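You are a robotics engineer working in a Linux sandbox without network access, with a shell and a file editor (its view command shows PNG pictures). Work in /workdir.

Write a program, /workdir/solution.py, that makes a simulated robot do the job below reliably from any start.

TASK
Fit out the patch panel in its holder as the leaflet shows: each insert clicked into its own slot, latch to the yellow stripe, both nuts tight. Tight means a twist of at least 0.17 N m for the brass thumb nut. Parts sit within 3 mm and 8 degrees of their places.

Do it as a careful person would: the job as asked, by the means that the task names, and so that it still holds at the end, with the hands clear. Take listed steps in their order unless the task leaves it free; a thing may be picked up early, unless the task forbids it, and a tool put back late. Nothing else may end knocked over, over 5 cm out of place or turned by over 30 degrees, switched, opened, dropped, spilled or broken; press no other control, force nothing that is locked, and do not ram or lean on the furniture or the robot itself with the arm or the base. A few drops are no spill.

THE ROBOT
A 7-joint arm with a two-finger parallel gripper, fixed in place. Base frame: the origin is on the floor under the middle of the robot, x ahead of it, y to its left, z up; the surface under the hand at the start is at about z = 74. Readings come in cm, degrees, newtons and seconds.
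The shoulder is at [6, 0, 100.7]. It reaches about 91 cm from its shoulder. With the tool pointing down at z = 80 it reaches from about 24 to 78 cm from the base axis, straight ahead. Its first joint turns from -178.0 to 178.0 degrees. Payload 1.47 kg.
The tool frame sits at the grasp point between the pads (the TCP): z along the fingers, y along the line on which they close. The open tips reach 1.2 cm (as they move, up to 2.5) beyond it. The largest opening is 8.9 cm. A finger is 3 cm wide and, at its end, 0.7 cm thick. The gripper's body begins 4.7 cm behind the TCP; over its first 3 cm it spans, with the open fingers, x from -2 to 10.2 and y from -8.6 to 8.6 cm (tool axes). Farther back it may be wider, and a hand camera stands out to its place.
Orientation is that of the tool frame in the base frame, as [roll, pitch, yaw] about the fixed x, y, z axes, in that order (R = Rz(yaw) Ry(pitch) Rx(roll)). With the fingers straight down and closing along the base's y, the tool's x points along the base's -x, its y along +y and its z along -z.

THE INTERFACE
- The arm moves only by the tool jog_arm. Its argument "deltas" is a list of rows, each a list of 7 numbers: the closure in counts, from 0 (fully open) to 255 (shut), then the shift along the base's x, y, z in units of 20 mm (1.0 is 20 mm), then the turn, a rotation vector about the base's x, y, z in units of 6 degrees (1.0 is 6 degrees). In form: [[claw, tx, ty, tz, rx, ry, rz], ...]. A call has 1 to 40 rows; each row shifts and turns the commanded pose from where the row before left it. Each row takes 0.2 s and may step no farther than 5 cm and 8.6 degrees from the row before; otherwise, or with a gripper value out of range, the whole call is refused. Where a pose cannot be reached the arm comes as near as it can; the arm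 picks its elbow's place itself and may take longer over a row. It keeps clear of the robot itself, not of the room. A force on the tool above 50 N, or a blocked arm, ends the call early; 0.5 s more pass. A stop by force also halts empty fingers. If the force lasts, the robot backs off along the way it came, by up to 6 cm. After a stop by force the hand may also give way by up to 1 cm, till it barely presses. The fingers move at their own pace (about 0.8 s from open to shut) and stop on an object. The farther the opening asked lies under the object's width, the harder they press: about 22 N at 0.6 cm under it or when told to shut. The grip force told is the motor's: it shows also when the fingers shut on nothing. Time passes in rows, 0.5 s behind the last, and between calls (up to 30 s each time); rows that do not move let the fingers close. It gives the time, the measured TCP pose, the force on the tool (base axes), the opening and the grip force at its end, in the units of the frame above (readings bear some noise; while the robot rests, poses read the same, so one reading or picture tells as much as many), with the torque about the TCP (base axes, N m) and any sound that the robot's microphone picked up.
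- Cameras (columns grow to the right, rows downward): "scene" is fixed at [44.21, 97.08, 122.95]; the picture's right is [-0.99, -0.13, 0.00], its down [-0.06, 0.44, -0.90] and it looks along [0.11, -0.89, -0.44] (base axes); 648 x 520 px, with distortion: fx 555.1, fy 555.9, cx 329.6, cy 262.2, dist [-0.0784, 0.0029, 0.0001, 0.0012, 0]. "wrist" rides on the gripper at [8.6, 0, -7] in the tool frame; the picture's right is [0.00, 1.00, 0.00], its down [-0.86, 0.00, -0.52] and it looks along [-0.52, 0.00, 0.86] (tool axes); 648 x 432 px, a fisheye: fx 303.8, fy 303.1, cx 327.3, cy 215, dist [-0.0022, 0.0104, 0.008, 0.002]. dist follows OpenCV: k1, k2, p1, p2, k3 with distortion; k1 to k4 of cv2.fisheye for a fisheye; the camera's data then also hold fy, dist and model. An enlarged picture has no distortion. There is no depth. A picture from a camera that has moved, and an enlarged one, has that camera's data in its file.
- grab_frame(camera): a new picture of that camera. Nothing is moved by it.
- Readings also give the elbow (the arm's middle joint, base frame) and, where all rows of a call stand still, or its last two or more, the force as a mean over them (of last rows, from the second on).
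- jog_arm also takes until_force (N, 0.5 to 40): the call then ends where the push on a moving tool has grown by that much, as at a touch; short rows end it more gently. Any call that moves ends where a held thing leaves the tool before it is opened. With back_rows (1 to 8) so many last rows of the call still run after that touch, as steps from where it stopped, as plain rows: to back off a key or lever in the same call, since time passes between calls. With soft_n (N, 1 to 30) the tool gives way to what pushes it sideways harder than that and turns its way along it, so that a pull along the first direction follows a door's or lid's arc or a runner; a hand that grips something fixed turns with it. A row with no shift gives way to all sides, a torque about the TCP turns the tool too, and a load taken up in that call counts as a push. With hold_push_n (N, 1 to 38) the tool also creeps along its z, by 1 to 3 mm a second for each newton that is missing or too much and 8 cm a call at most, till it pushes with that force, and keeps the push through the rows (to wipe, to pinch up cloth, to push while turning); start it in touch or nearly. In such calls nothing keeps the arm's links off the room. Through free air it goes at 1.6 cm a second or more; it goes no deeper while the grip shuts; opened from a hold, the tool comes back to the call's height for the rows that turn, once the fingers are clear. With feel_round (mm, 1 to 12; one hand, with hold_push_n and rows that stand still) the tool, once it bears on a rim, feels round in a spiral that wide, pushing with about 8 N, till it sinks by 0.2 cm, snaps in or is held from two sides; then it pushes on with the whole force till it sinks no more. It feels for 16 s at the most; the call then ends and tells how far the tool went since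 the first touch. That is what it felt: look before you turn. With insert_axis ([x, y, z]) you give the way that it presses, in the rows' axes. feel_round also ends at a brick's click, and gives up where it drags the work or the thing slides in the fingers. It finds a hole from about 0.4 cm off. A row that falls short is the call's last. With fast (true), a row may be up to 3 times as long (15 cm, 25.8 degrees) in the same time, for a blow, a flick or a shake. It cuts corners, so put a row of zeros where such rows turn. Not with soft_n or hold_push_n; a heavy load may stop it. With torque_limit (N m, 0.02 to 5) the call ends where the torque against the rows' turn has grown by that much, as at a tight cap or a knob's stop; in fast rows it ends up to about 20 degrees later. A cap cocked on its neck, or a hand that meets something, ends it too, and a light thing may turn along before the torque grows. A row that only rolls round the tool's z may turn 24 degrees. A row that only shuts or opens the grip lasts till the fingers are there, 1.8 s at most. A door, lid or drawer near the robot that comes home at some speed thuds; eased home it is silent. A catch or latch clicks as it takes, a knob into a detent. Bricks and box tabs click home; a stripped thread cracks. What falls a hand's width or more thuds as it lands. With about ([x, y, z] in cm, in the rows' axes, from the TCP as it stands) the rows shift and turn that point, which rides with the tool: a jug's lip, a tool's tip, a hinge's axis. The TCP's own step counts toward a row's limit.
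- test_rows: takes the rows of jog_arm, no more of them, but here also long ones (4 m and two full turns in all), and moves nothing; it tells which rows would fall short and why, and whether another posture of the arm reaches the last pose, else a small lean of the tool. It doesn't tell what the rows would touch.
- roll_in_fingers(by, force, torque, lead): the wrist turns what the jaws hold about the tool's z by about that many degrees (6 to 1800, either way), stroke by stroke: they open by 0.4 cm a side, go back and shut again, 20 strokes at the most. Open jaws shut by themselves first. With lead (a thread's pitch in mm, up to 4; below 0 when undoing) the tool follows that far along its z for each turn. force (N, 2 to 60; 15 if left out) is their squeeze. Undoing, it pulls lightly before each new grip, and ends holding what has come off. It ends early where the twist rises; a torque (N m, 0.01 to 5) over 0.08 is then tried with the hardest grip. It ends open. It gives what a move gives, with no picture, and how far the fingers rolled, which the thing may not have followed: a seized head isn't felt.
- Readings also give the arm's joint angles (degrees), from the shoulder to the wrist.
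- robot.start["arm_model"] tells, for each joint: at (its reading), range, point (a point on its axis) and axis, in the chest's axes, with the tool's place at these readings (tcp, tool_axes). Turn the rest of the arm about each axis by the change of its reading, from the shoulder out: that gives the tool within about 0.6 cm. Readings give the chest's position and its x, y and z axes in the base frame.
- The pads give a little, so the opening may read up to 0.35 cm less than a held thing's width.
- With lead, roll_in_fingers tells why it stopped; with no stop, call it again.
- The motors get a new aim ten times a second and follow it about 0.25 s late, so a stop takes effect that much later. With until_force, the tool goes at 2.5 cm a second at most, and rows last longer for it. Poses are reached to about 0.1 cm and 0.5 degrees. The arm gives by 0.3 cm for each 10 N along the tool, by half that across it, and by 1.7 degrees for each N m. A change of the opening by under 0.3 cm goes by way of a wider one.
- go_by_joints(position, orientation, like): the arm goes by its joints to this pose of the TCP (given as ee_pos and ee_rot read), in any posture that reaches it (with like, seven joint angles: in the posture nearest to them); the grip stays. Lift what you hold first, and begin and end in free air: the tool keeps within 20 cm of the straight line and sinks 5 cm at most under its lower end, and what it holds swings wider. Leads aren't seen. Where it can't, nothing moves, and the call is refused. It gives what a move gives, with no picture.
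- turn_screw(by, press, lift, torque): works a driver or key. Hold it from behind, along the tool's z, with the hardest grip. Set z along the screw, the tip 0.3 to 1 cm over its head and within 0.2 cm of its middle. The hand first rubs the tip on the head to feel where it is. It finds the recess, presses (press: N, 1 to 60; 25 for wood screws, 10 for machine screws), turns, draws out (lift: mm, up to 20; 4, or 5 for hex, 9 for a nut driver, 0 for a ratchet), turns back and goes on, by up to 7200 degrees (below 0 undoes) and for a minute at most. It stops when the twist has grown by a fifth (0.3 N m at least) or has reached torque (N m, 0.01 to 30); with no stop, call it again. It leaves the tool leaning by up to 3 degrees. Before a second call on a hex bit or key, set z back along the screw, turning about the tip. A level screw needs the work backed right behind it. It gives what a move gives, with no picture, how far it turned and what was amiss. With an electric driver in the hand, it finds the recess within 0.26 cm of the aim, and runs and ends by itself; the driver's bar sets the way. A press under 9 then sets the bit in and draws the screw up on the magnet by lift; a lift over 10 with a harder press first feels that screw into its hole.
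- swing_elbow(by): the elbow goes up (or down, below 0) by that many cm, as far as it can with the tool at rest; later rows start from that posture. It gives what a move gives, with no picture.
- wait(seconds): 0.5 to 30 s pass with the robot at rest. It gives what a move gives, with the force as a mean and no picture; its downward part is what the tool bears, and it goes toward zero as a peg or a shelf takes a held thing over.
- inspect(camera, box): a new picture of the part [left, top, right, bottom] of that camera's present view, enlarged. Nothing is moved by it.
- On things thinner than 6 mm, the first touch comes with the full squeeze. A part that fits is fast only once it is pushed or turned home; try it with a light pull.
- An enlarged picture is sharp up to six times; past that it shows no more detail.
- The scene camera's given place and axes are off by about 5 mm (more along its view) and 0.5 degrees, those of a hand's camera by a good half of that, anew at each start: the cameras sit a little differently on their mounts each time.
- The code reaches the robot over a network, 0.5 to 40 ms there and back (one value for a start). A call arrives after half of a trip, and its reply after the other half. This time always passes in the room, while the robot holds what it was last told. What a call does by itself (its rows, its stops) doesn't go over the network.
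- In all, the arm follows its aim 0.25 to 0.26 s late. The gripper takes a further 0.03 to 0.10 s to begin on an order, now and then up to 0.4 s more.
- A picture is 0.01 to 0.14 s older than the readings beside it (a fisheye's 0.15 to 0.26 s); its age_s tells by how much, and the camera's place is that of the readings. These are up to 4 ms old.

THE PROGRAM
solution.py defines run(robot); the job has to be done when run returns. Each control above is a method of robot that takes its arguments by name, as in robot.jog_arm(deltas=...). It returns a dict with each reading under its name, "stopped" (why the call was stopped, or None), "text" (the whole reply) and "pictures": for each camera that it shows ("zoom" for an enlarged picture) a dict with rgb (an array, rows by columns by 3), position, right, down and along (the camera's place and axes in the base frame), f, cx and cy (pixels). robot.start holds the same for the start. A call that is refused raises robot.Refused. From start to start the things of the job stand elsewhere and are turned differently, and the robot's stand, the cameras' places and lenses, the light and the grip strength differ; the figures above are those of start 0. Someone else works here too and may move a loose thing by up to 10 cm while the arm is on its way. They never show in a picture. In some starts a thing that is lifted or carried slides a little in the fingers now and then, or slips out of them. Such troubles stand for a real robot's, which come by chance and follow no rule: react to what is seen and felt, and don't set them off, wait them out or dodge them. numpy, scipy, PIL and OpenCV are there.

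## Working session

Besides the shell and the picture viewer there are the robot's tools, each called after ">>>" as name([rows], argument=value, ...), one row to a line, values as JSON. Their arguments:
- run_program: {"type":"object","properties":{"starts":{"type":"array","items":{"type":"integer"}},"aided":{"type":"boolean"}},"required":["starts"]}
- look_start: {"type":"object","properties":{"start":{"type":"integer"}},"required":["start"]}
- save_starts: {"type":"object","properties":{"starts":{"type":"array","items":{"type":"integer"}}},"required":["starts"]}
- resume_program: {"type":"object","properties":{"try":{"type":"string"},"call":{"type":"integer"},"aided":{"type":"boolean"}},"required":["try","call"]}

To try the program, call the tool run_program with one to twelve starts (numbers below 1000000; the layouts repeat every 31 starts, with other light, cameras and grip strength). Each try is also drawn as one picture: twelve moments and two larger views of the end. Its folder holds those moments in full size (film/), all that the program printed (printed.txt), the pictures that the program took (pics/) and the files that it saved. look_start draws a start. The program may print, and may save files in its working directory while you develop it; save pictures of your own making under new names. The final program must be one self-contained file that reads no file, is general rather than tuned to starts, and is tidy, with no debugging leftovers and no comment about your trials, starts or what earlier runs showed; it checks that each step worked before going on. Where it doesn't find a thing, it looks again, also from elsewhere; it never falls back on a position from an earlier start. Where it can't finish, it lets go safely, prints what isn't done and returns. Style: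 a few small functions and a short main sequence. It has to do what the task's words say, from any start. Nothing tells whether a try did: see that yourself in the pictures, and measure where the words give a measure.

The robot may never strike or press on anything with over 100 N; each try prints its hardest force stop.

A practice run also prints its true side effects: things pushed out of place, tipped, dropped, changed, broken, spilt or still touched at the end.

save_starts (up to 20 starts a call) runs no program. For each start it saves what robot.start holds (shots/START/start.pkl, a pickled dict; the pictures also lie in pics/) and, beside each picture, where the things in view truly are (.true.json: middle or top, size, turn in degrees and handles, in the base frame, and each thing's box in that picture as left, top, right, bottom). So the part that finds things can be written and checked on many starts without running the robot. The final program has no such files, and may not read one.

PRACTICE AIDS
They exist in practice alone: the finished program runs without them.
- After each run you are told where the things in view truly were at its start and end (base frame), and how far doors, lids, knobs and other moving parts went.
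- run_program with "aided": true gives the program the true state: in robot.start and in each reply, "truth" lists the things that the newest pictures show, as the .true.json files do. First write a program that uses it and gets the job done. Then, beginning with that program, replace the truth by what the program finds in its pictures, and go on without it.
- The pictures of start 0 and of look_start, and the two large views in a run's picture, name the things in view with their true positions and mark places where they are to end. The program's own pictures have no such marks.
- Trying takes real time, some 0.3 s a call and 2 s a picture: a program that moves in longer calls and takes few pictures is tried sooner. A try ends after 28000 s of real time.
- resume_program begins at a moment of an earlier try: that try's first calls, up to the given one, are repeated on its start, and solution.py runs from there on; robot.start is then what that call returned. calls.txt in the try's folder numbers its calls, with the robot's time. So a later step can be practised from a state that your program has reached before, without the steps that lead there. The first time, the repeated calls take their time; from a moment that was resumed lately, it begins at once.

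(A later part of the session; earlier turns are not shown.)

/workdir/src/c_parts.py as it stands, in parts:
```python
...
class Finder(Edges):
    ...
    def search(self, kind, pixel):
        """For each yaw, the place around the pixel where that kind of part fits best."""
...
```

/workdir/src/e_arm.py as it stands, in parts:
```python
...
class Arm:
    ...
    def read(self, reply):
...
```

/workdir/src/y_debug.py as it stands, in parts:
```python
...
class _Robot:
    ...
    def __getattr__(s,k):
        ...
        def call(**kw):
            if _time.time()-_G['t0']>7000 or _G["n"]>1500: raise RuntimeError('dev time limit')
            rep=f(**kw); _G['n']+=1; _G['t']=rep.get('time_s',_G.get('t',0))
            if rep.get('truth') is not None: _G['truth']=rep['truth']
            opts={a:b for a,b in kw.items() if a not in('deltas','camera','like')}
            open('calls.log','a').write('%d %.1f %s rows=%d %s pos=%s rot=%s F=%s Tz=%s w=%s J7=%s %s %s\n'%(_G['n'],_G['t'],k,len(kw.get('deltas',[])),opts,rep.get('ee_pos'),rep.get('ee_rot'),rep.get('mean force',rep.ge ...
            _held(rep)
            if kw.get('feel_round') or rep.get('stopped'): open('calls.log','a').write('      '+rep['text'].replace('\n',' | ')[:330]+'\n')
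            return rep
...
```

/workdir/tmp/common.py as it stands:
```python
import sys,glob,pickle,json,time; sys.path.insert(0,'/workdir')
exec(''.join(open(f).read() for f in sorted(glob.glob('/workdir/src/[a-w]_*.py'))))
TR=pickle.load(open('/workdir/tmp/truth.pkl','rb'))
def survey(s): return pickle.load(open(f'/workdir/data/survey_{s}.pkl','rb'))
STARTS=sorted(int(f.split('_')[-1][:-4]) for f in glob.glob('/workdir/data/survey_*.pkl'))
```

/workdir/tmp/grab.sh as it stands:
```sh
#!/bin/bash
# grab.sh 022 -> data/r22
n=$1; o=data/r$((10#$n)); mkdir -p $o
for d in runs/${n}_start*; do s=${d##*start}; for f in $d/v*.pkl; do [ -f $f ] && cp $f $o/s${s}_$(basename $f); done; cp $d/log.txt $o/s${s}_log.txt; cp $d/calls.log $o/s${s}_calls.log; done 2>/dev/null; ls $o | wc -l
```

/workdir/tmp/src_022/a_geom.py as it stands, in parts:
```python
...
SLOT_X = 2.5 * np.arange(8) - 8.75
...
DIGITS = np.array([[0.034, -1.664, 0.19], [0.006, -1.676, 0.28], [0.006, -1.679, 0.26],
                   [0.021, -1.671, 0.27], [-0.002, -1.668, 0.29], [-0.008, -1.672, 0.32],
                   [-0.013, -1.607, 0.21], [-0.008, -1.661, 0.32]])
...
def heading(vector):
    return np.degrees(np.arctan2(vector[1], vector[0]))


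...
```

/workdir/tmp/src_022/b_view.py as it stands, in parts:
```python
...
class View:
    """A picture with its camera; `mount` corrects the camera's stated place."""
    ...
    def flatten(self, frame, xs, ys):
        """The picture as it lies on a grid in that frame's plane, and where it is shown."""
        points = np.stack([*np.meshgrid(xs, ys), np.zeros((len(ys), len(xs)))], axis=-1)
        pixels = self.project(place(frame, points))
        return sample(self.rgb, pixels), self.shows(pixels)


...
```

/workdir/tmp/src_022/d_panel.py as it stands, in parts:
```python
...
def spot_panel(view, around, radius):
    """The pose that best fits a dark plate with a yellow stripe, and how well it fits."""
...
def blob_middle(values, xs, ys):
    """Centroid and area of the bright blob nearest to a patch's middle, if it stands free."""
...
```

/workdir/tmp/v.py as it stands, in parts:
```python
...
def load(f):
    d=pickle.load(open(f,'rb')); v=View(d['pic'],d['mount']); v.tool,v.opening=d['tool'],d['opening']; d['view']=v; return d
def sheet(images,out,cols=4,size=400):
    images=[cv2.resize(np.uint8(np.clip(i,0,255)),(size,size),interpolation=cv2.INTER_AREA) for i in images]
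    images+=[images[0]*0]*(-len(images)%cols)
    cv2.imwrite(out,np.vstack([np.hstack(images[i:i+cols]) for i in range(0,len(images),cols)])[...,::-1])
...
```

```bash
cd /workdir && bash tmp/grab.sh 024; cp -r src tmp/src_024; sed -i "s/_G\['t0'\]>7000/_G['t0']>3800/" src/y_debug.py; ls runs/024_start207 runs/024_start207/pics; cut -c1-200 runs/024_start207/calls.log | head -30; mkdir -p data/p207; cp runs/024_start207/pics/* data/p207/; df -h . | tail -1
```

```text
1257
runs/024_start207:
calls.log
calls.txt
film
film.png
log.txt
pics
printed.txt
solution.py

runs/024_start207/pics:
000_scene.json
000_scene.png
000_wrist.json
000_wrist.png
004_zoom.json
004_zoom.png
005_zoom.json
005_zoom.png
009_wrist.json
009_wrist.png
013_zoom.json
013_zoom.png
014_zoom.json
014_zoom.png
018_wrist.json
018_wrist.png
022_zoom.json
022_zoom.png
023_zoom.json
023_zoom.png
027_wrist.json
027_wrist.png
031_zoom.json
031_zoom.png
032_zoom.json
032_zoom.png
036_wrist.json
036_wrist.png
040_zoom.json
040_zoom.png
041_zoom.json
041_zoom.png
045_wrist.json
045_wrist.png
049_zoom.json
049_zoom.png
050_zoom.json
050_zoom.png
054_wrist.json
054_wrist.png
058_zoom.json
058_zoom.png
059_zoom.json
059_zoom.png
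063_wrist.json
063_wrist.png
067_zoom.json
067_zoom.png
068_zoom.json
068_zoom.png
1 10.8 go_by_joints rows=0 {'position': [47.6969227127157, 19.4259269094119, 104.7], 'orientation': [-172.36925978756994, 12.952539642222382, -124.15246633296735]} pos=[47.7, 19.44, 104.72] rot=[-172.
2 12.2 jog_arm rows=4 {} pos=[47.69, 19.45, 104.71] rot=[-172.3, 12.9, -124.1] F=[0.12, -0.13, 0.18] Tz=[0.01, 0.01, 0.01] w=8.88 J7=146.4  
3 12.2 inspect rows=0 {'box': [156, 27, 436, 307]} pos=None rot=None F=None Tz=None w=None J7=0  
4 12.2 inspect rows=0 {'box': [156, 27, 436, 307]} pos=None rot=None F=None Tz=None w=None J7=0  
5 16.9 go_by_joints rows=0 {'position': [51.92998288619113, 2.537059730118743, 104.7], 'orientation': [-172.36925978756994, 12.952539642222382, -145.9708567173741]} pos=[51.96, 2.73, 104.69] rot=[-172
6 19.0 jog_arm rows=4 {} pos=[51.9, 2.56, 104.71] rot=[-172.4, 13.0, -145.8] F=[-0.12, -0.05, -0.2] Tz=[0.0, -0.04, -0.04] w=8.88 J7=147.9  
7 19.0 grab_frame rows=0 {} pos=None rot=None F=None Tz=None w=None J7=0  
8 25.2 go_by_joints rows=0 {'position': [47.65521568139428, 19.515199372195113, 104.7], 'orientation': [-172.36925978756992, 12.95253964222237, -124.02973562714546]} pos=[47.68, 19.38, 104.72] rot=[-1
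9 27.3 jog_arm rows=4 {} pos=[47.64, 19.48, 104.73] rot=[-172.4, 12.8, -124.1] F=[-0.08, -0.09, -0.1] Tz=[0.01, -0.01, -0.04] w=8.88 J7=146.1  
10 27.3 inspect rows=0 {'box': [157, 27, 437, 307]} pos=None rot=None F=None Tz=None w=None J7=0  
11 27.3 inspect rows=0 {'box': [156, 28, 436, 308]} pos=None rot=None F=None Tz=None w=None J7=0  
12 31.6 go_by_joints rows=0 {'position': [42.16844169657061, 28.42259356993609, 104.7], 'orientation': [-172.36925978756992, 12.95253964222237, -110.97085671737403]} pos=[42.18, 28.46, 104.73] rot=[-1
13 32.9 jog_arm rows=4 {} pos=[42.18, 28.46, 104.73] rot=[-172.4, 12.8, -110.8] F=[-0.02, 0.0, -0.03] Tz=[-0.01, -0.01, 0.02] w=8.88 J7=145.1  
14 32.9 grab_frame rows=0 {} pos=None rot=None F=None Tz=None w=None J7=0  
15 39.0 go_by_joints rows=0 {'position': [47.783711568365106, 19.238540681966292, 104.7], 'orientation': [-172.36925978756994, 12.95253964222237, -124.40968579547064]} pos=[47.76, 19.28, 104.69] rot=[
16 41.0 jog_arm rows=4 {} pos=[47.76, 19.28, 104.69] rot=[-172.3, 12.7, -124.2] F=[-0.14, 0.02, -0.12] Tz=[0.0, 0.04, -0.02] w=8.88 J7=146.1  
17 41.0 inspect rows=0 {'box': [156, 28, 436, 308]} pos=None rot=None F=None Tz=None w=None J7=0  
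18 41.0 inspect rows=0 {'box': [157, 29, 437, 309]} pos=None rot=None F=None Tz=None w=None J7=0  
19 47.2 go_by_joints rows=0 {'position': [45.07883705419312, -24.266118241115997, 104.7], 'orientation': [-172.36925978756997, 12.95253964222237, 179.02914328262594]} pos=[45.11, -24.17, 104.66] rot=[
20 49.2 jog_arm rows=4 {} pos=[45.03, -24.29, 104.68] rot=[-172.5, 13.0, 179.0] F=[-0.1, 0.11, -0.06] Tz=[0.0, -0.02, -0.03] w=8.88 J7=146.0  
21 49.2 grab_frame rows=0 {} pos=None rot=None F=None Tz=None w=None J7=0  
22 56.0 go_by_joints rows=0 {'position': [47.83583986156735, 19.124918380931526, 104.7], 'orientation': [-172.36925978756997, 12.95253964222237, -124.56539278480348]} pos=[47.85, 19.05, 104.7] rot=[-1
23 58.1 jog_arm rows=4 {} pos=[47.81, 19.13, 104.68] rot=[-172.3, 13.0, -124.8] F=[0.08, 0.17, 0.09] Tz=[0.02, -0.02, -0.02] w=8.88 J7=146.2  
24 58.1 inspect rows=0 {'box': [157, 24, 439, 306]} pos=None rot=None F=None Tz=None w=None J7=0  
25 58.1 inspect rows=0 {'box': [159, 29, 439, 309]} pos=None rot=None F=None Tz=None w=None J7=0  
26 63.2 go_by_joints rows=0 {'position': [19.324923022794927, 44.02779152349786, 104.7], 'orientation': [-172.36925978756992, 12.952539642222357, -75.97085671737405]} pos=[19.28, 44.07, 104.66] rot=[-
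27 64.5 jog_arm rows=4 {} pos=[19.31, 44.06, 104.67] rot=[-172.1, 12.9, -76.1] F=[0.03, 0.1, -0.12] Tz=[0.02, -0.01, -0.01] w=8.88 J7=149.8  
28 64.5 grab_frame rows=0 {} pos=None rot=None F=None Tz=None w=None J7=0  
29 70.5 go_by_joints rows=0 {'position': [45.83412087494888, 23.0052779622408, 104.7], 'orientation': [-172.36925978756994, 12.952539642222357, -119.12493089349587]} pos=[45.86, 22.97, 104.73] rot=[-1
30 71.8 jog_arm rows=4 {} pos=[45.84, 22.98, 104.72] rot=[-172.2, 13.0, -119.0] F=[-0.25, -0.14, 0.1] Tz=[-0.01, 0.03, 0.0] w=8.88 J7=145.2  
/dev/vda        252G   13G   69G  16% /
```

```bash
cd /workdir && cat > tmp/h5.py <<'E'
exec(open('/workdir/tmp/v.py').read())
from PIL import Image
def pic(f):
    d=json.load(open(f+'.json')); d['rgb']=np.array(Image.open(f+'.png').convert('RGB')); return d
d=pic('data/p207/004_zoom'); print({k:v for k,v in d.items() if k!='rgb'})
v=View(d); g=np.array([62.5,26,76.2]); P,sc=spot_panel(v,g,22); print(P[:3,3],heading(P[:3,0]),sc)
offsets = np.arange(-1.2, 1.2, 0.015); ims=[]
for slot,(dx,y,area) in zip(SLOT_X,DIGITS):
    flat,shown=v.flatten(P,slot+dx+offsets,y+offsets); print(blob_middle(flat.min(axis=-1),slot+dx+offsets,y+offsets),area); ims.append(flat[::-1])
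sheet(ims,'tmp/o2.png',4,160)
a=cv2.imread('tmp/o2.png'); b=cv2.imread('data/p207/004_zoom.png'); b=cv2.resize(b,(640,640))
cv2.imwrite('tmp/o.png',np.vstack([b,a]))
E
OMP_NUM_THREADS=1 python tmp/h5.py
```

```text
{'position': [41.3, 11.76, 109.58], 'right': [-0.8031, 0.581, -0.1317], 'down': [0.3456, 0.6345, 0.6914], 'along': [0.4852, 0.5098, -0.7104], 'f': 552.8, 'cx': 408.6, 'cy': 451.3, 'age_s': 0.23}
[62.5  26.25 76.2 ] -89.99999999999999 0.11896528
(np.float64(-8.730759839893269), np.float64(-1.748686457638433), np.float64(0.33727499999996563)) 0.19
(np.float64(-6.230702745512151), np.float64(-1.7498199577613587), np.float64(0.4261499999999944)) 0.28
(np.float64(-3.7058709150326883), np.float64(-1.7376683006536022), np.float64(0.41309999999999464)) 0.26
(np.float64(-1.1707135325131892), np.float64(-1.71790685413006), np.float64(0.3840750000000064)) 0.27
(np.float64(1.3290984848484766), np.float64(-1.7009924242424317), np.float64(0.4455000000000008)) 0.29
(np.float64(3.8707467833247464), np.float64(-1.6930756562017575), np.float64(0.4371749999999943)) 0.32
(np.float64(6.397905432595565), np.float64(-1.623408450704233), np.float64(0.33547499999999564)) 0.21
(np.float64(8.925765923566871), np.float64(-1.6569792993630652), np.float64(0.4238999999999819)) 0.32
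```

View /workdir/tmp/o.png

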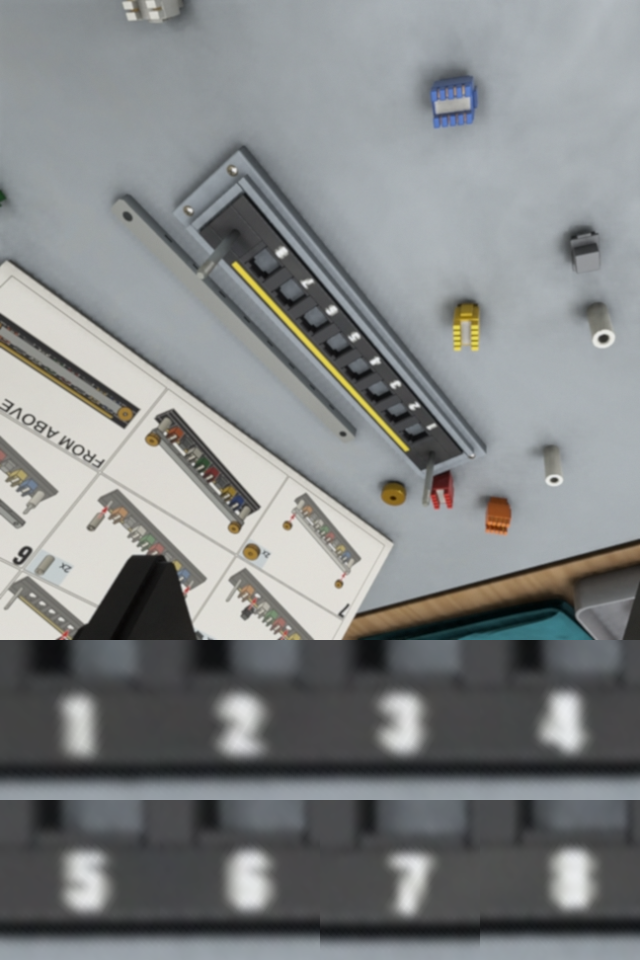

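>>> save_starts(starts=[1000,1001,1002,1003,1004,1005,1006,1007,1008,1009,1010,1011,1012,1013,1014,1015,1016,1017,1018,1019])

```text
shots/1000: start.pkl, pics/000_scene.true.json, pics/000_wrist.true.json
shots/1001: start.pkl, pics/000_scene.true.json, pics/000_wrist.true.json
shots/1002: start.pkl, pics/000_scene.true.json, pics/000_wrist.true.json
shots/1003: start.pkl, pics/000_scene.true.json, pics/000_wrist.true.json
shots/1004: start.pkl, pics/000_scene.true.json, pics/000_wrist.true.json
shots/1005: start.pkl, pics/000_scene.true.json, pics/000_wrist.true.json
shots/1006: start.pkl, pics/000_scene.true.json, pics/000_wrist.true.json
shots/1007: start.pkl, pics/000_scene.true.json, pics/000_wrist.true.json
shots/1008: start.pkl, pics/000_scene.true.json, pics/000_wrist.true.json
shots/1009: start.pkl, pics/000_scene.true.json, pics/000_wrist.true.json
shots/1010: start.pkl, pics/000_scene.true.json, pics/000_wrist.true.json
shots/1011: start.pkl, pics/000_scene.true.json, pics/000_wrist.true.json
shots/1012: start.pkl, pics/000_scene.true.json, pics/000_wrist.true.json
shots/1013: start.pkl, pics/000_scene.true.json, pics/000_wrist.true.json
shots/1014: start.pkl, pics/000_scene.true.json, pics/000_wrist.true.json
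shots/1015: start.pkl, pics/000_scene.true.json, pics/000_wrist.true.json
shots/1016: start.pkl, pics/000_scene.true.json, pics/000_wrist.true.json
shots/1017: start.pkl, pics/000_scene.true.json, pics/000_wrist.true.json
shots/1018: start.pkl, pics/000_scene.true.json, pics/000_wrist.true.json
shots/1019: start.pkl, pics/000_scene.true.json, pics/000_wrist.true.json
```

```bash
cd /workdir && ls shots | wc -l; ls shots/1 shots/1/pics; ls runs | wc -l; ls runs/*/pics/000_wrist.png | wc -l
```

```text
56
shots/1:
pics
start.pkl

shots/1/pics:
000_scene.json
000_scene.png
000_scene.true.json
000_wrist.json
000_wrist.png
000_wrist.true.json
89
80
```

```bash
cd /workdir && cat > tmp/cam.py <<'E'
import glob,re,sys,numpy as np,cv2
F={}
for f in glob.glob('shots/*/pics/000_wrist.png'): F[int(f.split('/')[1])]=f
for f in glob.glob('runs/*/pics/000_wrist.png'): F[int(re.search(r'start(\d+)',f)[1])]=f
rows=[]
for s,f in sorted(F.items()):
    im=np.float32(cv2.imread(f))[...,::-1]; g=im.mean(-1)
    def grad(sig):
        b=cv2.GaussianBlur(g,(0,0),sig) if sig else g
        return np.hypot(cv2.Sobel(b,-1,1,0),cv2.Sobel(b,-1,0,1))
    g0,g1=grad(0),grad(2.0)
    m=(g1>np.percentile(g1,97))&(g0>=cv2.dilate(g0,np.ones((3,3)))*.9)
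    r=np.percentile(g0[m]/g1[m],60)
    sig=np.sqrt(4/(r*r-1))
    flat=g1<np.percentile(g1,30); noise=(im-cv2.GaussianBlur(im,(0,0),1.5))[flat].std()
    med=np.median(im[flat&(g>60)],axis=0)
    rows.append((s,sig,noise,med.mean(),np.log(med[0]/med[2])))
R=np.array(rows); np.set_printoptions(precision=2,suppress=True)
print(len(R))
for k,n in enumerate(('blur','noise','bright','warm'),1):
    o=R[np.argsort(R[:,k])]; print(n,np.percentile(R[:,k],[0,10,50,90,100]),'low',[(int(a[0]),round(a[k],2)) for a in o[:4]],'high',[(int(a[0]),round(a[k],2)) for a in o[::-1][:10]])
print(R[R[:,0]==207])
E
python tmp/cam.py | sed 's/np.float64//g'
```

```text
108
blur [0.69 0.72 0.88 1.12 1.26] low [(21, (0.69)), (1013, (0.69)), (134, (0.7)), (93, (0.7))] high [(173, (1.26)), (1002, (1.2)), (16, (1.18)), (18, (1.17)), (1016, (1.17)), (175, (1.17)), (176, (1.17)), (1007, (1.16)), (10, (1.15)), (124, (1.15))]
noise [0.76 0.89 1.07 1.41 1.74] low [(173, (0.76)), (1007, (0.79)), (1016, (0.83)), (196, (0.83))] high [(189, (1.74)), (1018, (1.64)), (1010, (1.63)), (1011, (1.62)), (19, (1.49)), (182, (1.49)), (1019, (1.49)), (202, (1.49)), (1013, (1.48)), (31, (1.47))]
bright [111.   130.7  145.33 168.33 203.67] low [(1017, (111.0)), (192, (111.33)), (19, (122.0)), (93, (123.67))] high [(182, (203.67)), (187, (196.0)), (1013, (180.0)), (20, (177.0)), (211, (176.33)), (1011, (173.33)), (1000, (172.0)), (189, (171.33)), (33, (170.67)), (204, (170.33))]
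warm [-0.12 -0.05  0.05  0.13  0.25] low [(1014, (-0.12)), (208, (-0.09)), (211, (-0.09)), (189, (-0.08))] high [(1017, (0.25)), (198, (0.19)), (210, (0.18)), (1001, (0.18)), (30, (0.17)), (5, (0.14)), (25, (0.14)), (16, (0.14)), (1015, (0.14)), (179, (0.14))]
[[207.     1.11   0.88 168.33  -0.06]]
```

```bash
cd /workdir && cat > tmp/lg.sh <<'E'
#!/bin/bash
# lg.sh run start from to
grep -E "STEP|TROUBLE|DROPPED|FREE FIT| EX |TOOK|set down|tight|NEWS|DRAGGED|FELT|STILL" data/r$1/s$2_log.txt | awk -v a=${3:-0} -v b=${4:-99999} '$1>=a && $1<=b' | sed 's/ 4 views//; s/  */ /g' | cut -c1-130
E
chmod +x tmp/lg.sh; tmp/lg.sh 24 208 0 420
```

```text
 35 90 STEP red jack -1.25
 45 106 DROPPED red jack row 4 of 16
 46 108 TROUBLE the fingers are empty
 50 112 NEWS [-21.0, 0.0] [[-20.5, 12.0], [-26.3, 11.7]]
 59 139 FREE FIT [-20.7, 12.9, -1.4] tilt 89 m 0.61 w 409
 59 139 EX [-20.5, 12.0] red jack ([-0.04, -0.01, 0.09], -25.5, 'tilt', 90)
 66 182 DRAGGED [-20.7, 12.9, -1.4] to [-21.5, 15.8, -1.4] ([0.15, -0.03, 0.09], -21.5, 'tilt', 90)
 77 211 FREE FIT [-21.6, 15.6, -1.4] tilt 88 m 0.62 w 420
 77 211 EX [-21.5, 15.8] red jack ([-0.04, 0.04, 0.05], 24.8, 'tilt', 90)
 84 254 DRAGGED [-21.6, 15.6, -1.4] to [-20.1, 13.0, -1.4] ([-0.44, -0.06, 0.05], 24.8, 'tilt', 90)
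 95 282 FREE FIT [-20.1, 13.4, -1.4] tilt 88 m 0.65 w 449
 95 282 EX [-20.1, 13.0] red jack ([-0.08, 0.01, 0.07], 5.4, 'tilt', 90)
 101 323 DRAGGED [-20.1, 13.4, -1.4] to [-18.6, 10.8, -1.4] ([-0.28, -0.09, 0.07], 5.4, 'tilt', 90)
 112 351 FREE FIT [-18.7, 11.0, -1.4] tilt 89 m 0.64 w 468
 112 351 EX [-18.6, 10.8] red jack ([-0.03, 0.02, 0.09], -0.8, 'tilt', 90)
 119 394 DRAGGED [-18.7, 11.0, -1.4] to [-18.7, 8.0, -1.4] ([-1.83, 0.31, 0.09], -1.8, 'tilt', 90)
 130 421 FREE FIT [-18.5, 9.8, -1.4] tilt 83 m 0.64 w 409
 130 421 EX [-18.7, 8.0] red jack ([-0.1, 0.05, 0.06], -5.4, 'tilt', 90)
 137 462 DRAGGED [-18.5, 9.8, -1.4] to [-17.0, 7.2, -1.4] ([-0.2, -0.05, 0.06], -5.4, 'tilt', 90)
 148 489 FREE FIT [-17.0, 7.3, -1.4] tilt 88 m 0.65 w 492
 148 489 EX [-17.0, 7.2] red jack ([-0.03, 0.01, 0.07], -13.1, 'tilt', 90)
 156 530 TOOK cost 34.17 lean [0.0, -0.0, 0.0]
 162 546 set down [-9.0, -11.9, -1.0] tilt 90.08 ([0.46, 0.34, 0.45], 128.2, 'tilt', 90)
 173 568 FREE FIT [-8.6, -12.3, -1.4] tilt 89 m 0.64 w 501
 173 568 EX [-9.0, -11.9] red jack ([0.0, -0.03, 0.04], 113.9, 'tilt', 90)
 180 608 TOOK cost 11.66 lean [-22.0, -20.39, -0.0]
 187 623 set down [-12.1, -15.1, -0.5] tilt 0.78 ([-0.05, -0.0, 0.12], 0.9, 'tilt', 0)
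 191 636 TROUBLE the red jack could not be stood up
 199 649 FREE FIT [-12.0, -15.0, -0.6] tilt 0 m 0.64 w 475
 199 649 EX [-12.1, -15.1] red jack ([0.0, -0.02, 0.08], 0.0, 'tilt', 0)
 199 649 STEP red jack -1.25
 211 703 TROUBLE the fingers are empty
 216 714 NEWS [-0.0, -0.0] [[1.0, 0.3]]
 225 735 FREE FIT [0.5, 0.1, 0.9] tilt 90 m 0.60 w 414
 225 735 EX [1.0, 0.3] red jack ([-0.05, -0.01, 0.11], -48.7, 'tilt', 90)
 233 780 TOOK cost 15.6 lean [18.0, -0.11, 0.0]
 239 794 set down [14.9, -15.0, -0.5] tilt 11.58 ([-0.07, -0.31, 0.19], 0.2, 'tilt', 0)
 250 815 FREE FIT [14.6, -14.9, -0.5] tilt 1 m 0.61 w 468
 250 815 EX [14.9, -15.0] red jack ([0.03, 0.02, 0.12], -0.3, 'tilt', 0)
 250 815 STEP red jack -1.25
 268 869 STEP yellow jack -6.25
 276 883 DROPPED yellow jack row 4 of 18
 277 885 TROUBLE the fingers are empty
 281 893 NEWS [-21.0, -0.0] [[-21.8, -6.2], [-26.3, 11.6]]
 290 915 FREE FIT [-21.8, -6.4, -0.6] tilt 0 m 0.56 w 341
 290 915 EX [-21.8, -6.2] yellow jack ([0.02, 0.07, 0.07], -0.4, 'tilt', 0)
 290 915 STEP yellow jack -6.25
 309 974 STEP blank -3.75
 327 1012 STEP blank 6.25
 335 1036 DROPPED blank row 9 of 11
 336 1038 TROUBLE the fingers are empty
 341 1046 NEWS [0.0, 0.1] [[0.7, -6.9], [3.8, -7.6]]
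 350 1067 FREE FIT [1.1, -6.9, -1.2] tilt 109 m 0.48 w 192
 350 1067 EX [0.7, -6.9] blank ([0.01, 0.0, -0.02], -0.3, 'tilt', 109)
 350 1067 TROUBLE the blank cannot be reached
 358 1116 FREE FIT [1.1, -6.9, -1.2] tilt 109 m 0.52 w 200
 358 1116 EX [1.1, -6.9] blank ([0.01, -0.0, -0.02], -0.1, 'tilt', 109)
 366 1158 TOOK cost 45.43 lean [-29.96, 1.61, 0.0]
 371 1171 set down [-18.0, -12.0, -1.4] tilt 89.9 ([0.56, -0.08, 0.11], -100.1, 'tilt', 97)
 382 1196 FREE FIT [-18.1, -12.6, -1.4] tilt 96 m 0.56 w 322
 382 1196 EX [-18.0, -12.0] blank ([-0.01, -0.01, 0.05], -1.5, 'tilt', 97)
 387 1222 TOOK cost 14.28 lean [-2.19, -23.9, -0.0]
 395 1238 set down [-21.1, -17.9, -0.8] tilt 17.89 ([-0.28, 0.36, 0.24], 1.0, 'tilt', 0)
 407 1263 FREE FIT [-20.8, -17.7, -1.0] tilt 1 m 0.57 w 324
 407 1263 EX [-21.1, -17.9] blank ([0.01, 0.04, 0.07], -0.1, 'tilt', 0)
 407 1263 STEP blank 6.25
```

```bash
cd /workdir && tmp/lg.sh 24 208 420 1200 | grep -v "FREE FIT" | cut -c1-110 | head -120
```

```text
 425 1310 STEP spacer -11.3
 446 1344 STEP spacer 11.3
 472 1467 TROUBLE no spacer is seen standing on the table
 480 1499 EX [-23.8, 10.6] spacer ([-0.08, 0.06, 0.08], 179.5, 'tilt', 90)
 487 1523 TOOK cost 36.0 lean [14.46, -10.73, 0.0]
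 493 1536 set down [-27.1, -9.0, -1.6] tilt 89.67 ([0.04, 0.01, 0.08], -179.7, 'tilt', 90)
 504 1559 EX [-27.1, -9.0] spacer ([-0.01, 0.03, 0.08], 0.2, 'tilt', 90)
 513 1588 DRAGGED [-27.1, -9.1, -1.6] to [-29.2, -7.0, -1.6] ([1.41, 1.25, 0.08], 0.2, 'tilt', 90)
 524 1613 EX [-29.2, -7.0] spacer ([-0.04, 0.04, 0.05], 1.1, 'tilt', 90)
 533 1641 DRAGGED [-28.0, -8.4, -1.6] to [-30.2, -6.3, -1.6] ([1.78, 1.26, 0.05], -178.9, 'tilt', 90)
 544 1666 EX [-30.2, -6.3] spacer ([0.01, -0.03, 0.04], -178.5, 'tilt', 90)
 550 1694 DRAGGED [-28.9, -8.1, -1.6] to [-30.4, -5.5, -1.6] ([1.91, 1.17, 0.04], -178.5, 'tilt', 90)
 561 1719 EX [-30.4, -5.5] spacer ([0.01, 0.01, 0.19], -179.3, 'tilt', 90)
 568 1746 DRAGGED [-29.2, -7.4, -1.5] to [-27.1, -9.5, -1.5] ([-0.7, -0.51, 0.19], -176.3, 'tilt', 90)
 579 1771 EX [-27.1, -9.5] spacer ([-0.08, 0.02, 0.06], -0.4, 'tilt', 90)
 586 1795 DRAGGED [-27.6, -8.9, -1.6] to [-29.1, -6.3, -1.6] ([1.82, 1.02, 0.06], -0.4, 'tilt', 90)
 597 1820 EX [-29.1, -6.3] spacer ([-0.03, -0.0, 0.09], -176.8, 'tilt', 90)
 605 1843 TOOK cost 12.94 lean [53.94, -2.64, 0.0]
 612 1860 set down [-27.1, -8.9, -0.4] tilt 0.85 None
 615 1867 TROUBLE the spacer could not be stood up
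 623 1880 EX [-27.1, -8.9] spacer None
 623 1880 STEP spacer 11.3
 638 1913 STEP bar -11.3
 646 1932 DROPPED bar row 10 of 11
 647 1934 TROUBLE the fingers are empty
 652 1940 NEWS [-21.0, 0.1] [[-10.3, -6.1], [-6.0, -6.3], [-7.7, -6.1]]
 661 1962 EX [-10.3, -6.1] bar ([-0.2, -0.14, 0.05], 179.1, 'tilt', 90)
 669 1988 TOOK cost 9.59 lean [-0.0, -0.0, -0.0]
 675 2001 set down [9.0, -18.1, -1.0] tilt 40.2 ([0.59, -0.13, 0.55], 180.0, 'tilt', 90)
 687 2026 EX [-2.3, -17.8] bar ([-0.05, -0.16, 0.03], -179.9, 'tilt', 90)
 696 2047 TOOK cost 8.27 lean [0.0, -0.0, 0.0]
 701 2064 set down [8.9, -21.0, -0.9] tilt 39.8 ([0.9, 0.24, 0.64], -179.8, 'tilt', 90)
 712 2085 EX [20.2, -20.7] bar ([-0.0, 0.2, 0.04], -179.5, 'tilt', 90)
 718 2103 TOOK cost 8.24 lean [0.0, -0.0, 0.0]
 725 2117 set down [9.0, -21.0, -0.8] tilt 40.0 ([0.69, 0.23, 0.72], 180.0, 'tilt', 90)
 737 2142 EX [20.3, -20.7] bar ([-0.04, 0.2, 0.02], -179.6, 'tilt', 90)
 744 2165 TOOK cost 8.21 lean [0.0, -0.0, 0.0]
 750 2181 set down [11.9, -21.0, -1.0] tilt 40.0 ([0.22, 0.83, 0.53], 180.0, 'tilt', 90)
 761 2204 EX [11.6, -32.3] bar ([0.13, 0.02, 0.08], 179.7, 'tilt', 90)
 769 2231 TOOK cost 9.26 lean [-0.0, 0.0, 0.0]
 775 2244 set down [12.1, -21.1, -0.9] tilt 39.8 ([0.11, -0.78, 0.68], -179.7, 'tilt', 90)
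 786 2267 EX [12.4, -32.4] bar ([0.12, 0.01, -0.01], 180.0, 'tilt', 90)
 794 2294 TOOK cost 9.0 lean [-0.0, 0.0, 0.0]
 799 2306 set down [8.9, -20.8, -1.0] tilt 39.8 ([0.2, -0.83, 0.59], -179.6, 'tilt', 90)
 810 2328 EX [9.3, -32.1] bar ([0.14, 0.04, -0.05], -179.7, 'tilt', 90)
 820 2358 TOOK cost 9.1 lean [-0.0, -0.0, -0.0]
 826 2371 set down [8.9, -21.0, -0.9] tilt 40.0 ([0.15, 0.9, 0.64], 179.5, 'tilt', 90)
 829 2380 TROUBLE the bar could not be stood up
 837 2394 EX [8.4, -32.3] bar ([0.21, 0.15, 0.03], -179.9, 'tilt', 90)
 845 2425 DRAGGED [9.6, -20.9, -1.5] to [12.6, -20.9, -1.5] ([0.11, -0.05, 0.03], -178.9, 'tilt', 90)
 856 2449 EX [13.1, -32.2] bar ([0.18, 0.18, 0.06], -179.8, 'tilt', 90)
 863 2474 TOOK cost 11.17 lean [-0.0, 0.0, 0.0]
 869 2487 set down [12.1, -21.0, -1.0] tilt 39.76 ([0.15, -0.82, 0.57], -179.7, 'tilt', 90)
 880 2510 EX [12.5, -32.3] bar ([0.15, 0.05, 0.0], -179.7, 'tilt', 90)
 887 2531 TOOK cost 8.97 lean [-0.0, -0.0, -0.0]
 893 2544 set down [9.0, -21.0, -0.9] tilt 39.9 ([0.16, -0.58, 0.63], -179.8, 'tilt', 90)
 904 2567 EX [9.3, -32.3] bar ([0.11, 0.04, -0.07], -179.9, 'tilt', 90)
 911 2594 DRAGGED [8.3, -21.0, -1.6] to [7.6, -18.1, -1.6] ([0.5, 0.12, -0.07], -179.9, 'tilt', 90)
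 922 2619 EX [7.1, -29.4] bar ([0.18, 0.05, -0.01], -179.5, 'tilt', 90)
 930 2645 DRAGGED [7.6, -18.4, -1.6] to [4.6, -18.4, -1.6] ([0.07, 0.25, -0.01], 174.5, 'tilt', 90)
 941 2670 EX [5.2, -29.7] bar ([0.08, 0.17, -0.16], -179.5, 'tilt', 90)
 946 2689 TOOK cost 11.98 lean [-0.0, -0.0, -0.0]
 953 2703 set down [3.0, -21.0, -0.7] tilt 39.77 ([0.06, -0.72, 0.86], -177.3, 'tilt', 90)
 964 2725 EX [3.6, -32.3] bar ([0.26, 0.05, 0.01], -179.5, 'tilt', 90)
 970 2749 DRAGGED [2.2, -20.8, -1.6] to [4.4, -18.6, -1.6] ([0.59, -0.37, 0.01], 179.5, 'tilt', 90)
 973 2760 TROUBLE the bar could not be stood up
 981 2773 EX [3.7, -29.9] bar ([0.2, 0.01, 0.03], 179.6, 'tilt', 90)
 987 2797 DRAGGED [4.0, -19.0, -1.5] to [4.0, -22.0, -1.5] ([-0.2, 0.01, 0.03], 179.6, 'tilt', 90)
 998 2822 EX [4.4, -33.3] bar ([0.16, 0.01, 0.02], 179.6, 'tilt', 90)
1007 2846 TOOK cost 8.89 lean [-0.0, 0.0, 0.0]
1015 2861 set down [3.0, -20.9, -0.9] tilt 40.1 ([0.11, -0.62, 0.63], -179.9, 'tilt', 90)
1026 2883 EX [3.3, -32.2] bar ([0.12, 0.08, -0.02], 180.0, 'tilt', 90)
1035 2908 TOOK cost 8.94 lean [-0.0, 0.0, 0.0]
1040 2920 set down [6.1, -21.0, -0.9] tilt 40.1 ([0.21, 0.81, 0.67], 179.6, 'tilt', 90)
1051 2943 EX [5.7, -32.3] bar ([0.2, 0.07, -0.0], 179.8, 'tilt', 90)
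1058 2965 TOOK cost 8.9 lean [-0.0, 0.0, 0.0]
1064 2978 set down [5.9, -21.0, -1.0] tilt 39.7 ([0.15, -0.82, 0.61], -179.9, 'tilt', 90)
1075 3000 EX [6.2, -32.3] bar ([0.15, 0.05, 0.06], -179.9, 'tilt', 90)
1082 3027 DRAGGED [5.0, -21.0, -1.5] to [4.2, -18.1, -1.5] ([0.84, 0.13, 0.06], -179.9, 'tilt', 90)
1093 3052 EX [3.8, -29.4] bar ([0.2, 0.0, -0.0], -179.8, 'tilt', 90)
1099 3077 TOOK cost 8.88 lean [-0.0, -0.0, -0.0]
1105 3090 set down [2.9, -21.1, -0.9] tilt 39.9 ([0.24, -0.67, 0.63], -179.8, 'tilt', 90)
1116 3111 EX [3.3, -32.4] bar ([0.16, 0.04, 0.01], -179.8, 'tilt', 90)
1122 3138 DRAGGED [2.2, -21.2, -1.6] to [4.4, -19.0, -1.6] ([0.59, -0.78, 0.01], -179.8, 'tilt', 90)
1125 3149 TROUBLE the bar could not be stood up
1133 3163 EX [3.9, -30.3] bar ([0.16, 0.04, 0.02], 179.7, 'tilt', 90)
1144 3191 TOOK cost 8.9 lean [-0.0, 0.0, 0.0]
1145 3193 TROUBLE the fingers are empty
1150 3202 NEWS [0.0, -20.0] [[2.0, -31.1], [2.1, -10.5], [1.9, -27.5]]
1159 3224 EX [2.0, -31.1] bar ([-0.01, 0.06, 0.0], -179.5, 'tilt', 180)
1159 3224 STEP bar -11.3
1180 3267 STEP nut -11.3
1187 3280 DROPPED nut row 11 of 8
1188 3282 TROUBLE the fingers are empty
1193 3289 NEWS [-21.0, 0.0] []
```

```bash
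cd /workdir && tmp/lg.sh 24 209 380 560 | cut -c1-110 | head -40; echo; tmp/lg.sh 24 213 0 520 | cut -c1-110 | sed -n '/STEP blank/,$p' | head -40; tmp/lg.sh 24 206 430 700 | cut -c1-110
```

```text
 380 933 NEWS [21.0, -20.0] [[25.7, -3.8]]
 389 955 EX [25.7, -3.8] None None
 392 966 NEWS [-27.0, 12.0] []
 395 972 NEWS [27.0, 12.0] [[26.0, -3.1], [23.6, -3.9]]
 404 994 EX [26.0, -3.1] None None
 412 1019 EX [23.6, -3.9] None None
 415 1031 NEWS [42.0, -10.0] [[26.7, -3.8], [24.3, -4.8]]
 424 1053 EX [26.7, -3.8] None None
 432 1083 EX [24.3, -4.8] None None
 432 1083 TROUBLE the nut is nowhere to be seen
 435 1094 NEWS [0.0, 0.0] []
 444 1117 FREE FIT [-0.2, -1.5, 0.3] tilt 86 m 0.38 w 58
 444 1117 EX [0.0, -0.0] None None
 447 1132 NEWS [0.0, -20.0] []
 450 1137 NEWS [-21.0, 0.0] []
 453 1143 NEWS [21.0, 0.0] [[25.8, -3.5]]
 462 1166 EX [25.8, -3.5] None None
 465 1179 NEWS [-21.0, -20.0] []
 468 1185 NEWS [21.0, -20.0] [[25.7, -3.8]]
 477 1207 EX [25.7, -3.8] None None
 480 1221 NEWS [-27.0, 12.0] []
 483 1227 NEWS [27.0, 12.0] [[26.0, -3.1], [23.6, -3.8]]
 492 1250 EX [26.0, -3.1] None None
 500 1278 EX [23.6, -3.8] None None
 503 1291 NEWS [42.0, -10.0] [[26.7, -3.8], [24.3, -4.9]]
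 512 1314 EX [26.7, -3.8] None None
 520 1338 EX [24.3, -4.9] None None
 520 1338 TROUBLE the nut is nowhere to be seen
 523 1347 NEWS [0.0, 0.0] []
 532 1369 EX [0.0, -0.0] None None
 535 1380 NEWS [0.0, -20.0] []
 538 1384 NEWS [-21.0, 0.0] []
 541 1389 NEWS [21.0, 0.0] [[25.9, -3.5]]
 550 1411 EX [25.9, -3.5] None None
 553 1421 NEWS [-21.0, -20.0] []
 556 1426 NEWS [21.0, -20.0] [[25.8, -3.8]]

 256 718 STEP blank -3.75
 266 743 DROPPED blank row 12 of 10
 267 745 TROUBLE the fingers are empty
 272 753 NEWS [-0.1, -0.0] [[-14.2, -7.0], [-4.2, 0.3]]
 280 774 EX [-14.2, -7.0] None None
 288 820 FREE FIT [-4.1, 0.1, 0.7] tilt 29 m 0.62 w 335
 288 820 EX [-4.2, 0.3] blank ([0.0, -0.08, -0.01], -0.2, 'tilt', 29)
 288 820 TOOK cost inf lean [0.0, -0.0, 0.0]
 297 865 DRAGGED [-4.1, 0.1, 0.7] to [-4.9, -2.8, 0.7] ([-2.9, 0.6, -0.01], 0.8, 'tilt', 28)
 304 886 NEWS [-0.1, -0.0] [[-14.1, -7.0], [-4.2, 0.3]]
 312 908 EX [-14.1, -7.0] None None
 320 944 FREE FIT [-4.2, 0.0, 0.7] tilt 28 m 0.61 w 313
 320 944 EX [-4.2, 0.3] blank ([-0.06, -0.06, -0.01], 0.0, 'tilt', 28)
 320 944 TOOK cost inf lean [0.0, -0.0, 0.0]
 328 990 DRAGGED [-4.2, 0.0, 0.7] to [-4.2, 3.0, 0.7] ([2.94, -0.06, -0.01], 0.0, 'tilt', 28)
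 335 1009 NEWS [-0.1, -0.0] [[-14.1, -7.1], [-4.2, 0.2]]
 343 1030 EX [-14.1, -7.1] None None
 351 1079 FREE FIT [-4.2, 0.0, 0.7] tilt 29 m 0.60 w 313
 351 1079 EX [-4.2, 0.2] blank ([-0.04, -0.06, 0.01], 0.1, 'tilt', 28)
 351 1079 TOOK cost inf lean [0.0, -0.0, 0.0]
 359 1125 DRAGGED [-4.2, 0.0, 0.7] to [-4.2, 3.0, 0.7] ([2.96, -0.06, 0.01], 0.1, 'tilt', 28)
 366 1144 NEWS [-0.1, -0.0] [[-14.1, -7.0], [-4.2, 0.2]]
 374 1165 EX [-14.1, -7.0] None None
 382 1201 FREE FIT [-4.2, 0.0, 0.7] tilt 29 m 0.60 w 313
 382 1201 EX [-4.2, 0.2] blank ([-0.04, -0.05, -0.0], -0.2, 'tilt', 28)
 382 1201 TOOK cost inf lean [0.0, -0.0, 0.0]
 389 1246 DRAGGED [-4.2, 0.0, 0.7] to [-4.2, 3.0, 0.7] ([2.96, -0.06, -0.0], -0.2, 'tilt', 28)
 396 1264 NEWS [-0.1, -0.0] [[-14.1, -7.1], [-4.2, 0.3]]
 404 1286 EX [-14.1, -7.1] None None
 412 1323 FREE FIT [-4.2, 0.1, 0.7] tilt 28 m 0.62 w 316
 412 1323 EX [-4.2, 0.3] blank ([-0.03, -0.06, 0.0], 0.3, 'tilt', 28)
 421 1368 DRAGGED [-4.2, 0.1, 0.7] to [-4.2, 3.1, 0.7] ([2.97, -0.06, 0.0], 0.3, 'tilt', 28)
 428 1386 NEWS [-0.1, -0.0] [[-14.1, -7.0], [-4.2, 0.2]]
 436 1408 EX [-14.1, -7.0] None None
 444 1452 FREE FIT [-4.2, 0.1, 0.7] tilt 28 m 0.57 w 301
 444 1452 EX [-4.2, 0.2] blank ([-0.01, -0.07, -0.0], -0.2, 'tilt', 28)
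 444 1452 TOOK cost inf lean [0.0, -0.0, 0.0]
 453 1495 DRAGGED [-4.2, 0.1, 0.7] to [-4.2, -2.9, 0.7] ([-3.01, -0.07, -0.0], 0.8, 'tilt', 29)
 460 1517 NEWS [-0.1, -0.0] [[-14.0, -7.1], [-4.2, 0.2]]
 468 1538 EX [-14.0, -7.1] None None
 438 1080 FREE FIT [19.3, -5.3, -1.6] tilt 179 m 0.81 w 373
 438 1080 EX [20.9, -5.4] nut None
 446 1118 DRAGGED [19.3, -5.3, -1.6] to [22.3, -5.3, -1.6] ([-0.09, -1.7, -0.0], -111.1, 'tilt', 180)
 457 1142 FREE FIT [20.6, -5.1, -1.6] tilt 179 m 0.81 w 368
 457 1142 EX [22.3, -5.3] nut ([0.05, -0.03, -0.01], -30.7, 'tilt', 180)
 463 1167 TROUBLE the fingers are empty
 474 1190 FREE FIT [19.2, -5.3, -1.6] tilt 178 m 0.79 w 360
 474 1190 EX [20.6, -5.1] nut ([-0.03, -0.03, 0.0], 108.6, 'tilt', 180)
 479 1215 TROUBLE the fingers touched something beside the nut
 488 1236 FREE FIT [19.2, -5.3, -1.6] tilt 180 m 0.85 w 395
 488 1236 EX [19.2, -5.3] nut ([-0.03, -0.06, -0.03], 143.8, 'tilt', 180)
 497 1259 TOOK cost 38.64 lean [59.93, 2.89, 0.0]
 503 1274 set down [23.9, -6.0, -1.0] tilt 96.39 ([0.24, 0.03, 0.05], 174.2, 'tilt', 90)
 515 1300 FREE FIT [23.9, -6.2, -1.0] tilt 90 m 0.70 w 251
 515 1300 EX [23.9, -6.0] nut ([0.06, 0.03, 0.02], -0.2, 'tilt', 90)
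 524 1326 TOOK cost 12.43 lean [21.59, 20.82, 0.0]
 530 1341 set down [27.0, -18.0, -1.5] tilt 0.36 ([0.09, 0.11, 0.03], -45.8, 'tilt', 0)
 541 1361 FREE FIT [27.1, -18.0, -1.5] tilt 4 m 0.83 w 269
 541 1361 EX [27.0, -18.0] nut ([0.06, 0.04, 0.06], 92.2, 'tilt', 0)
 541 1361 STEP nut 11.3
 613 1479 tight True 0.16
```

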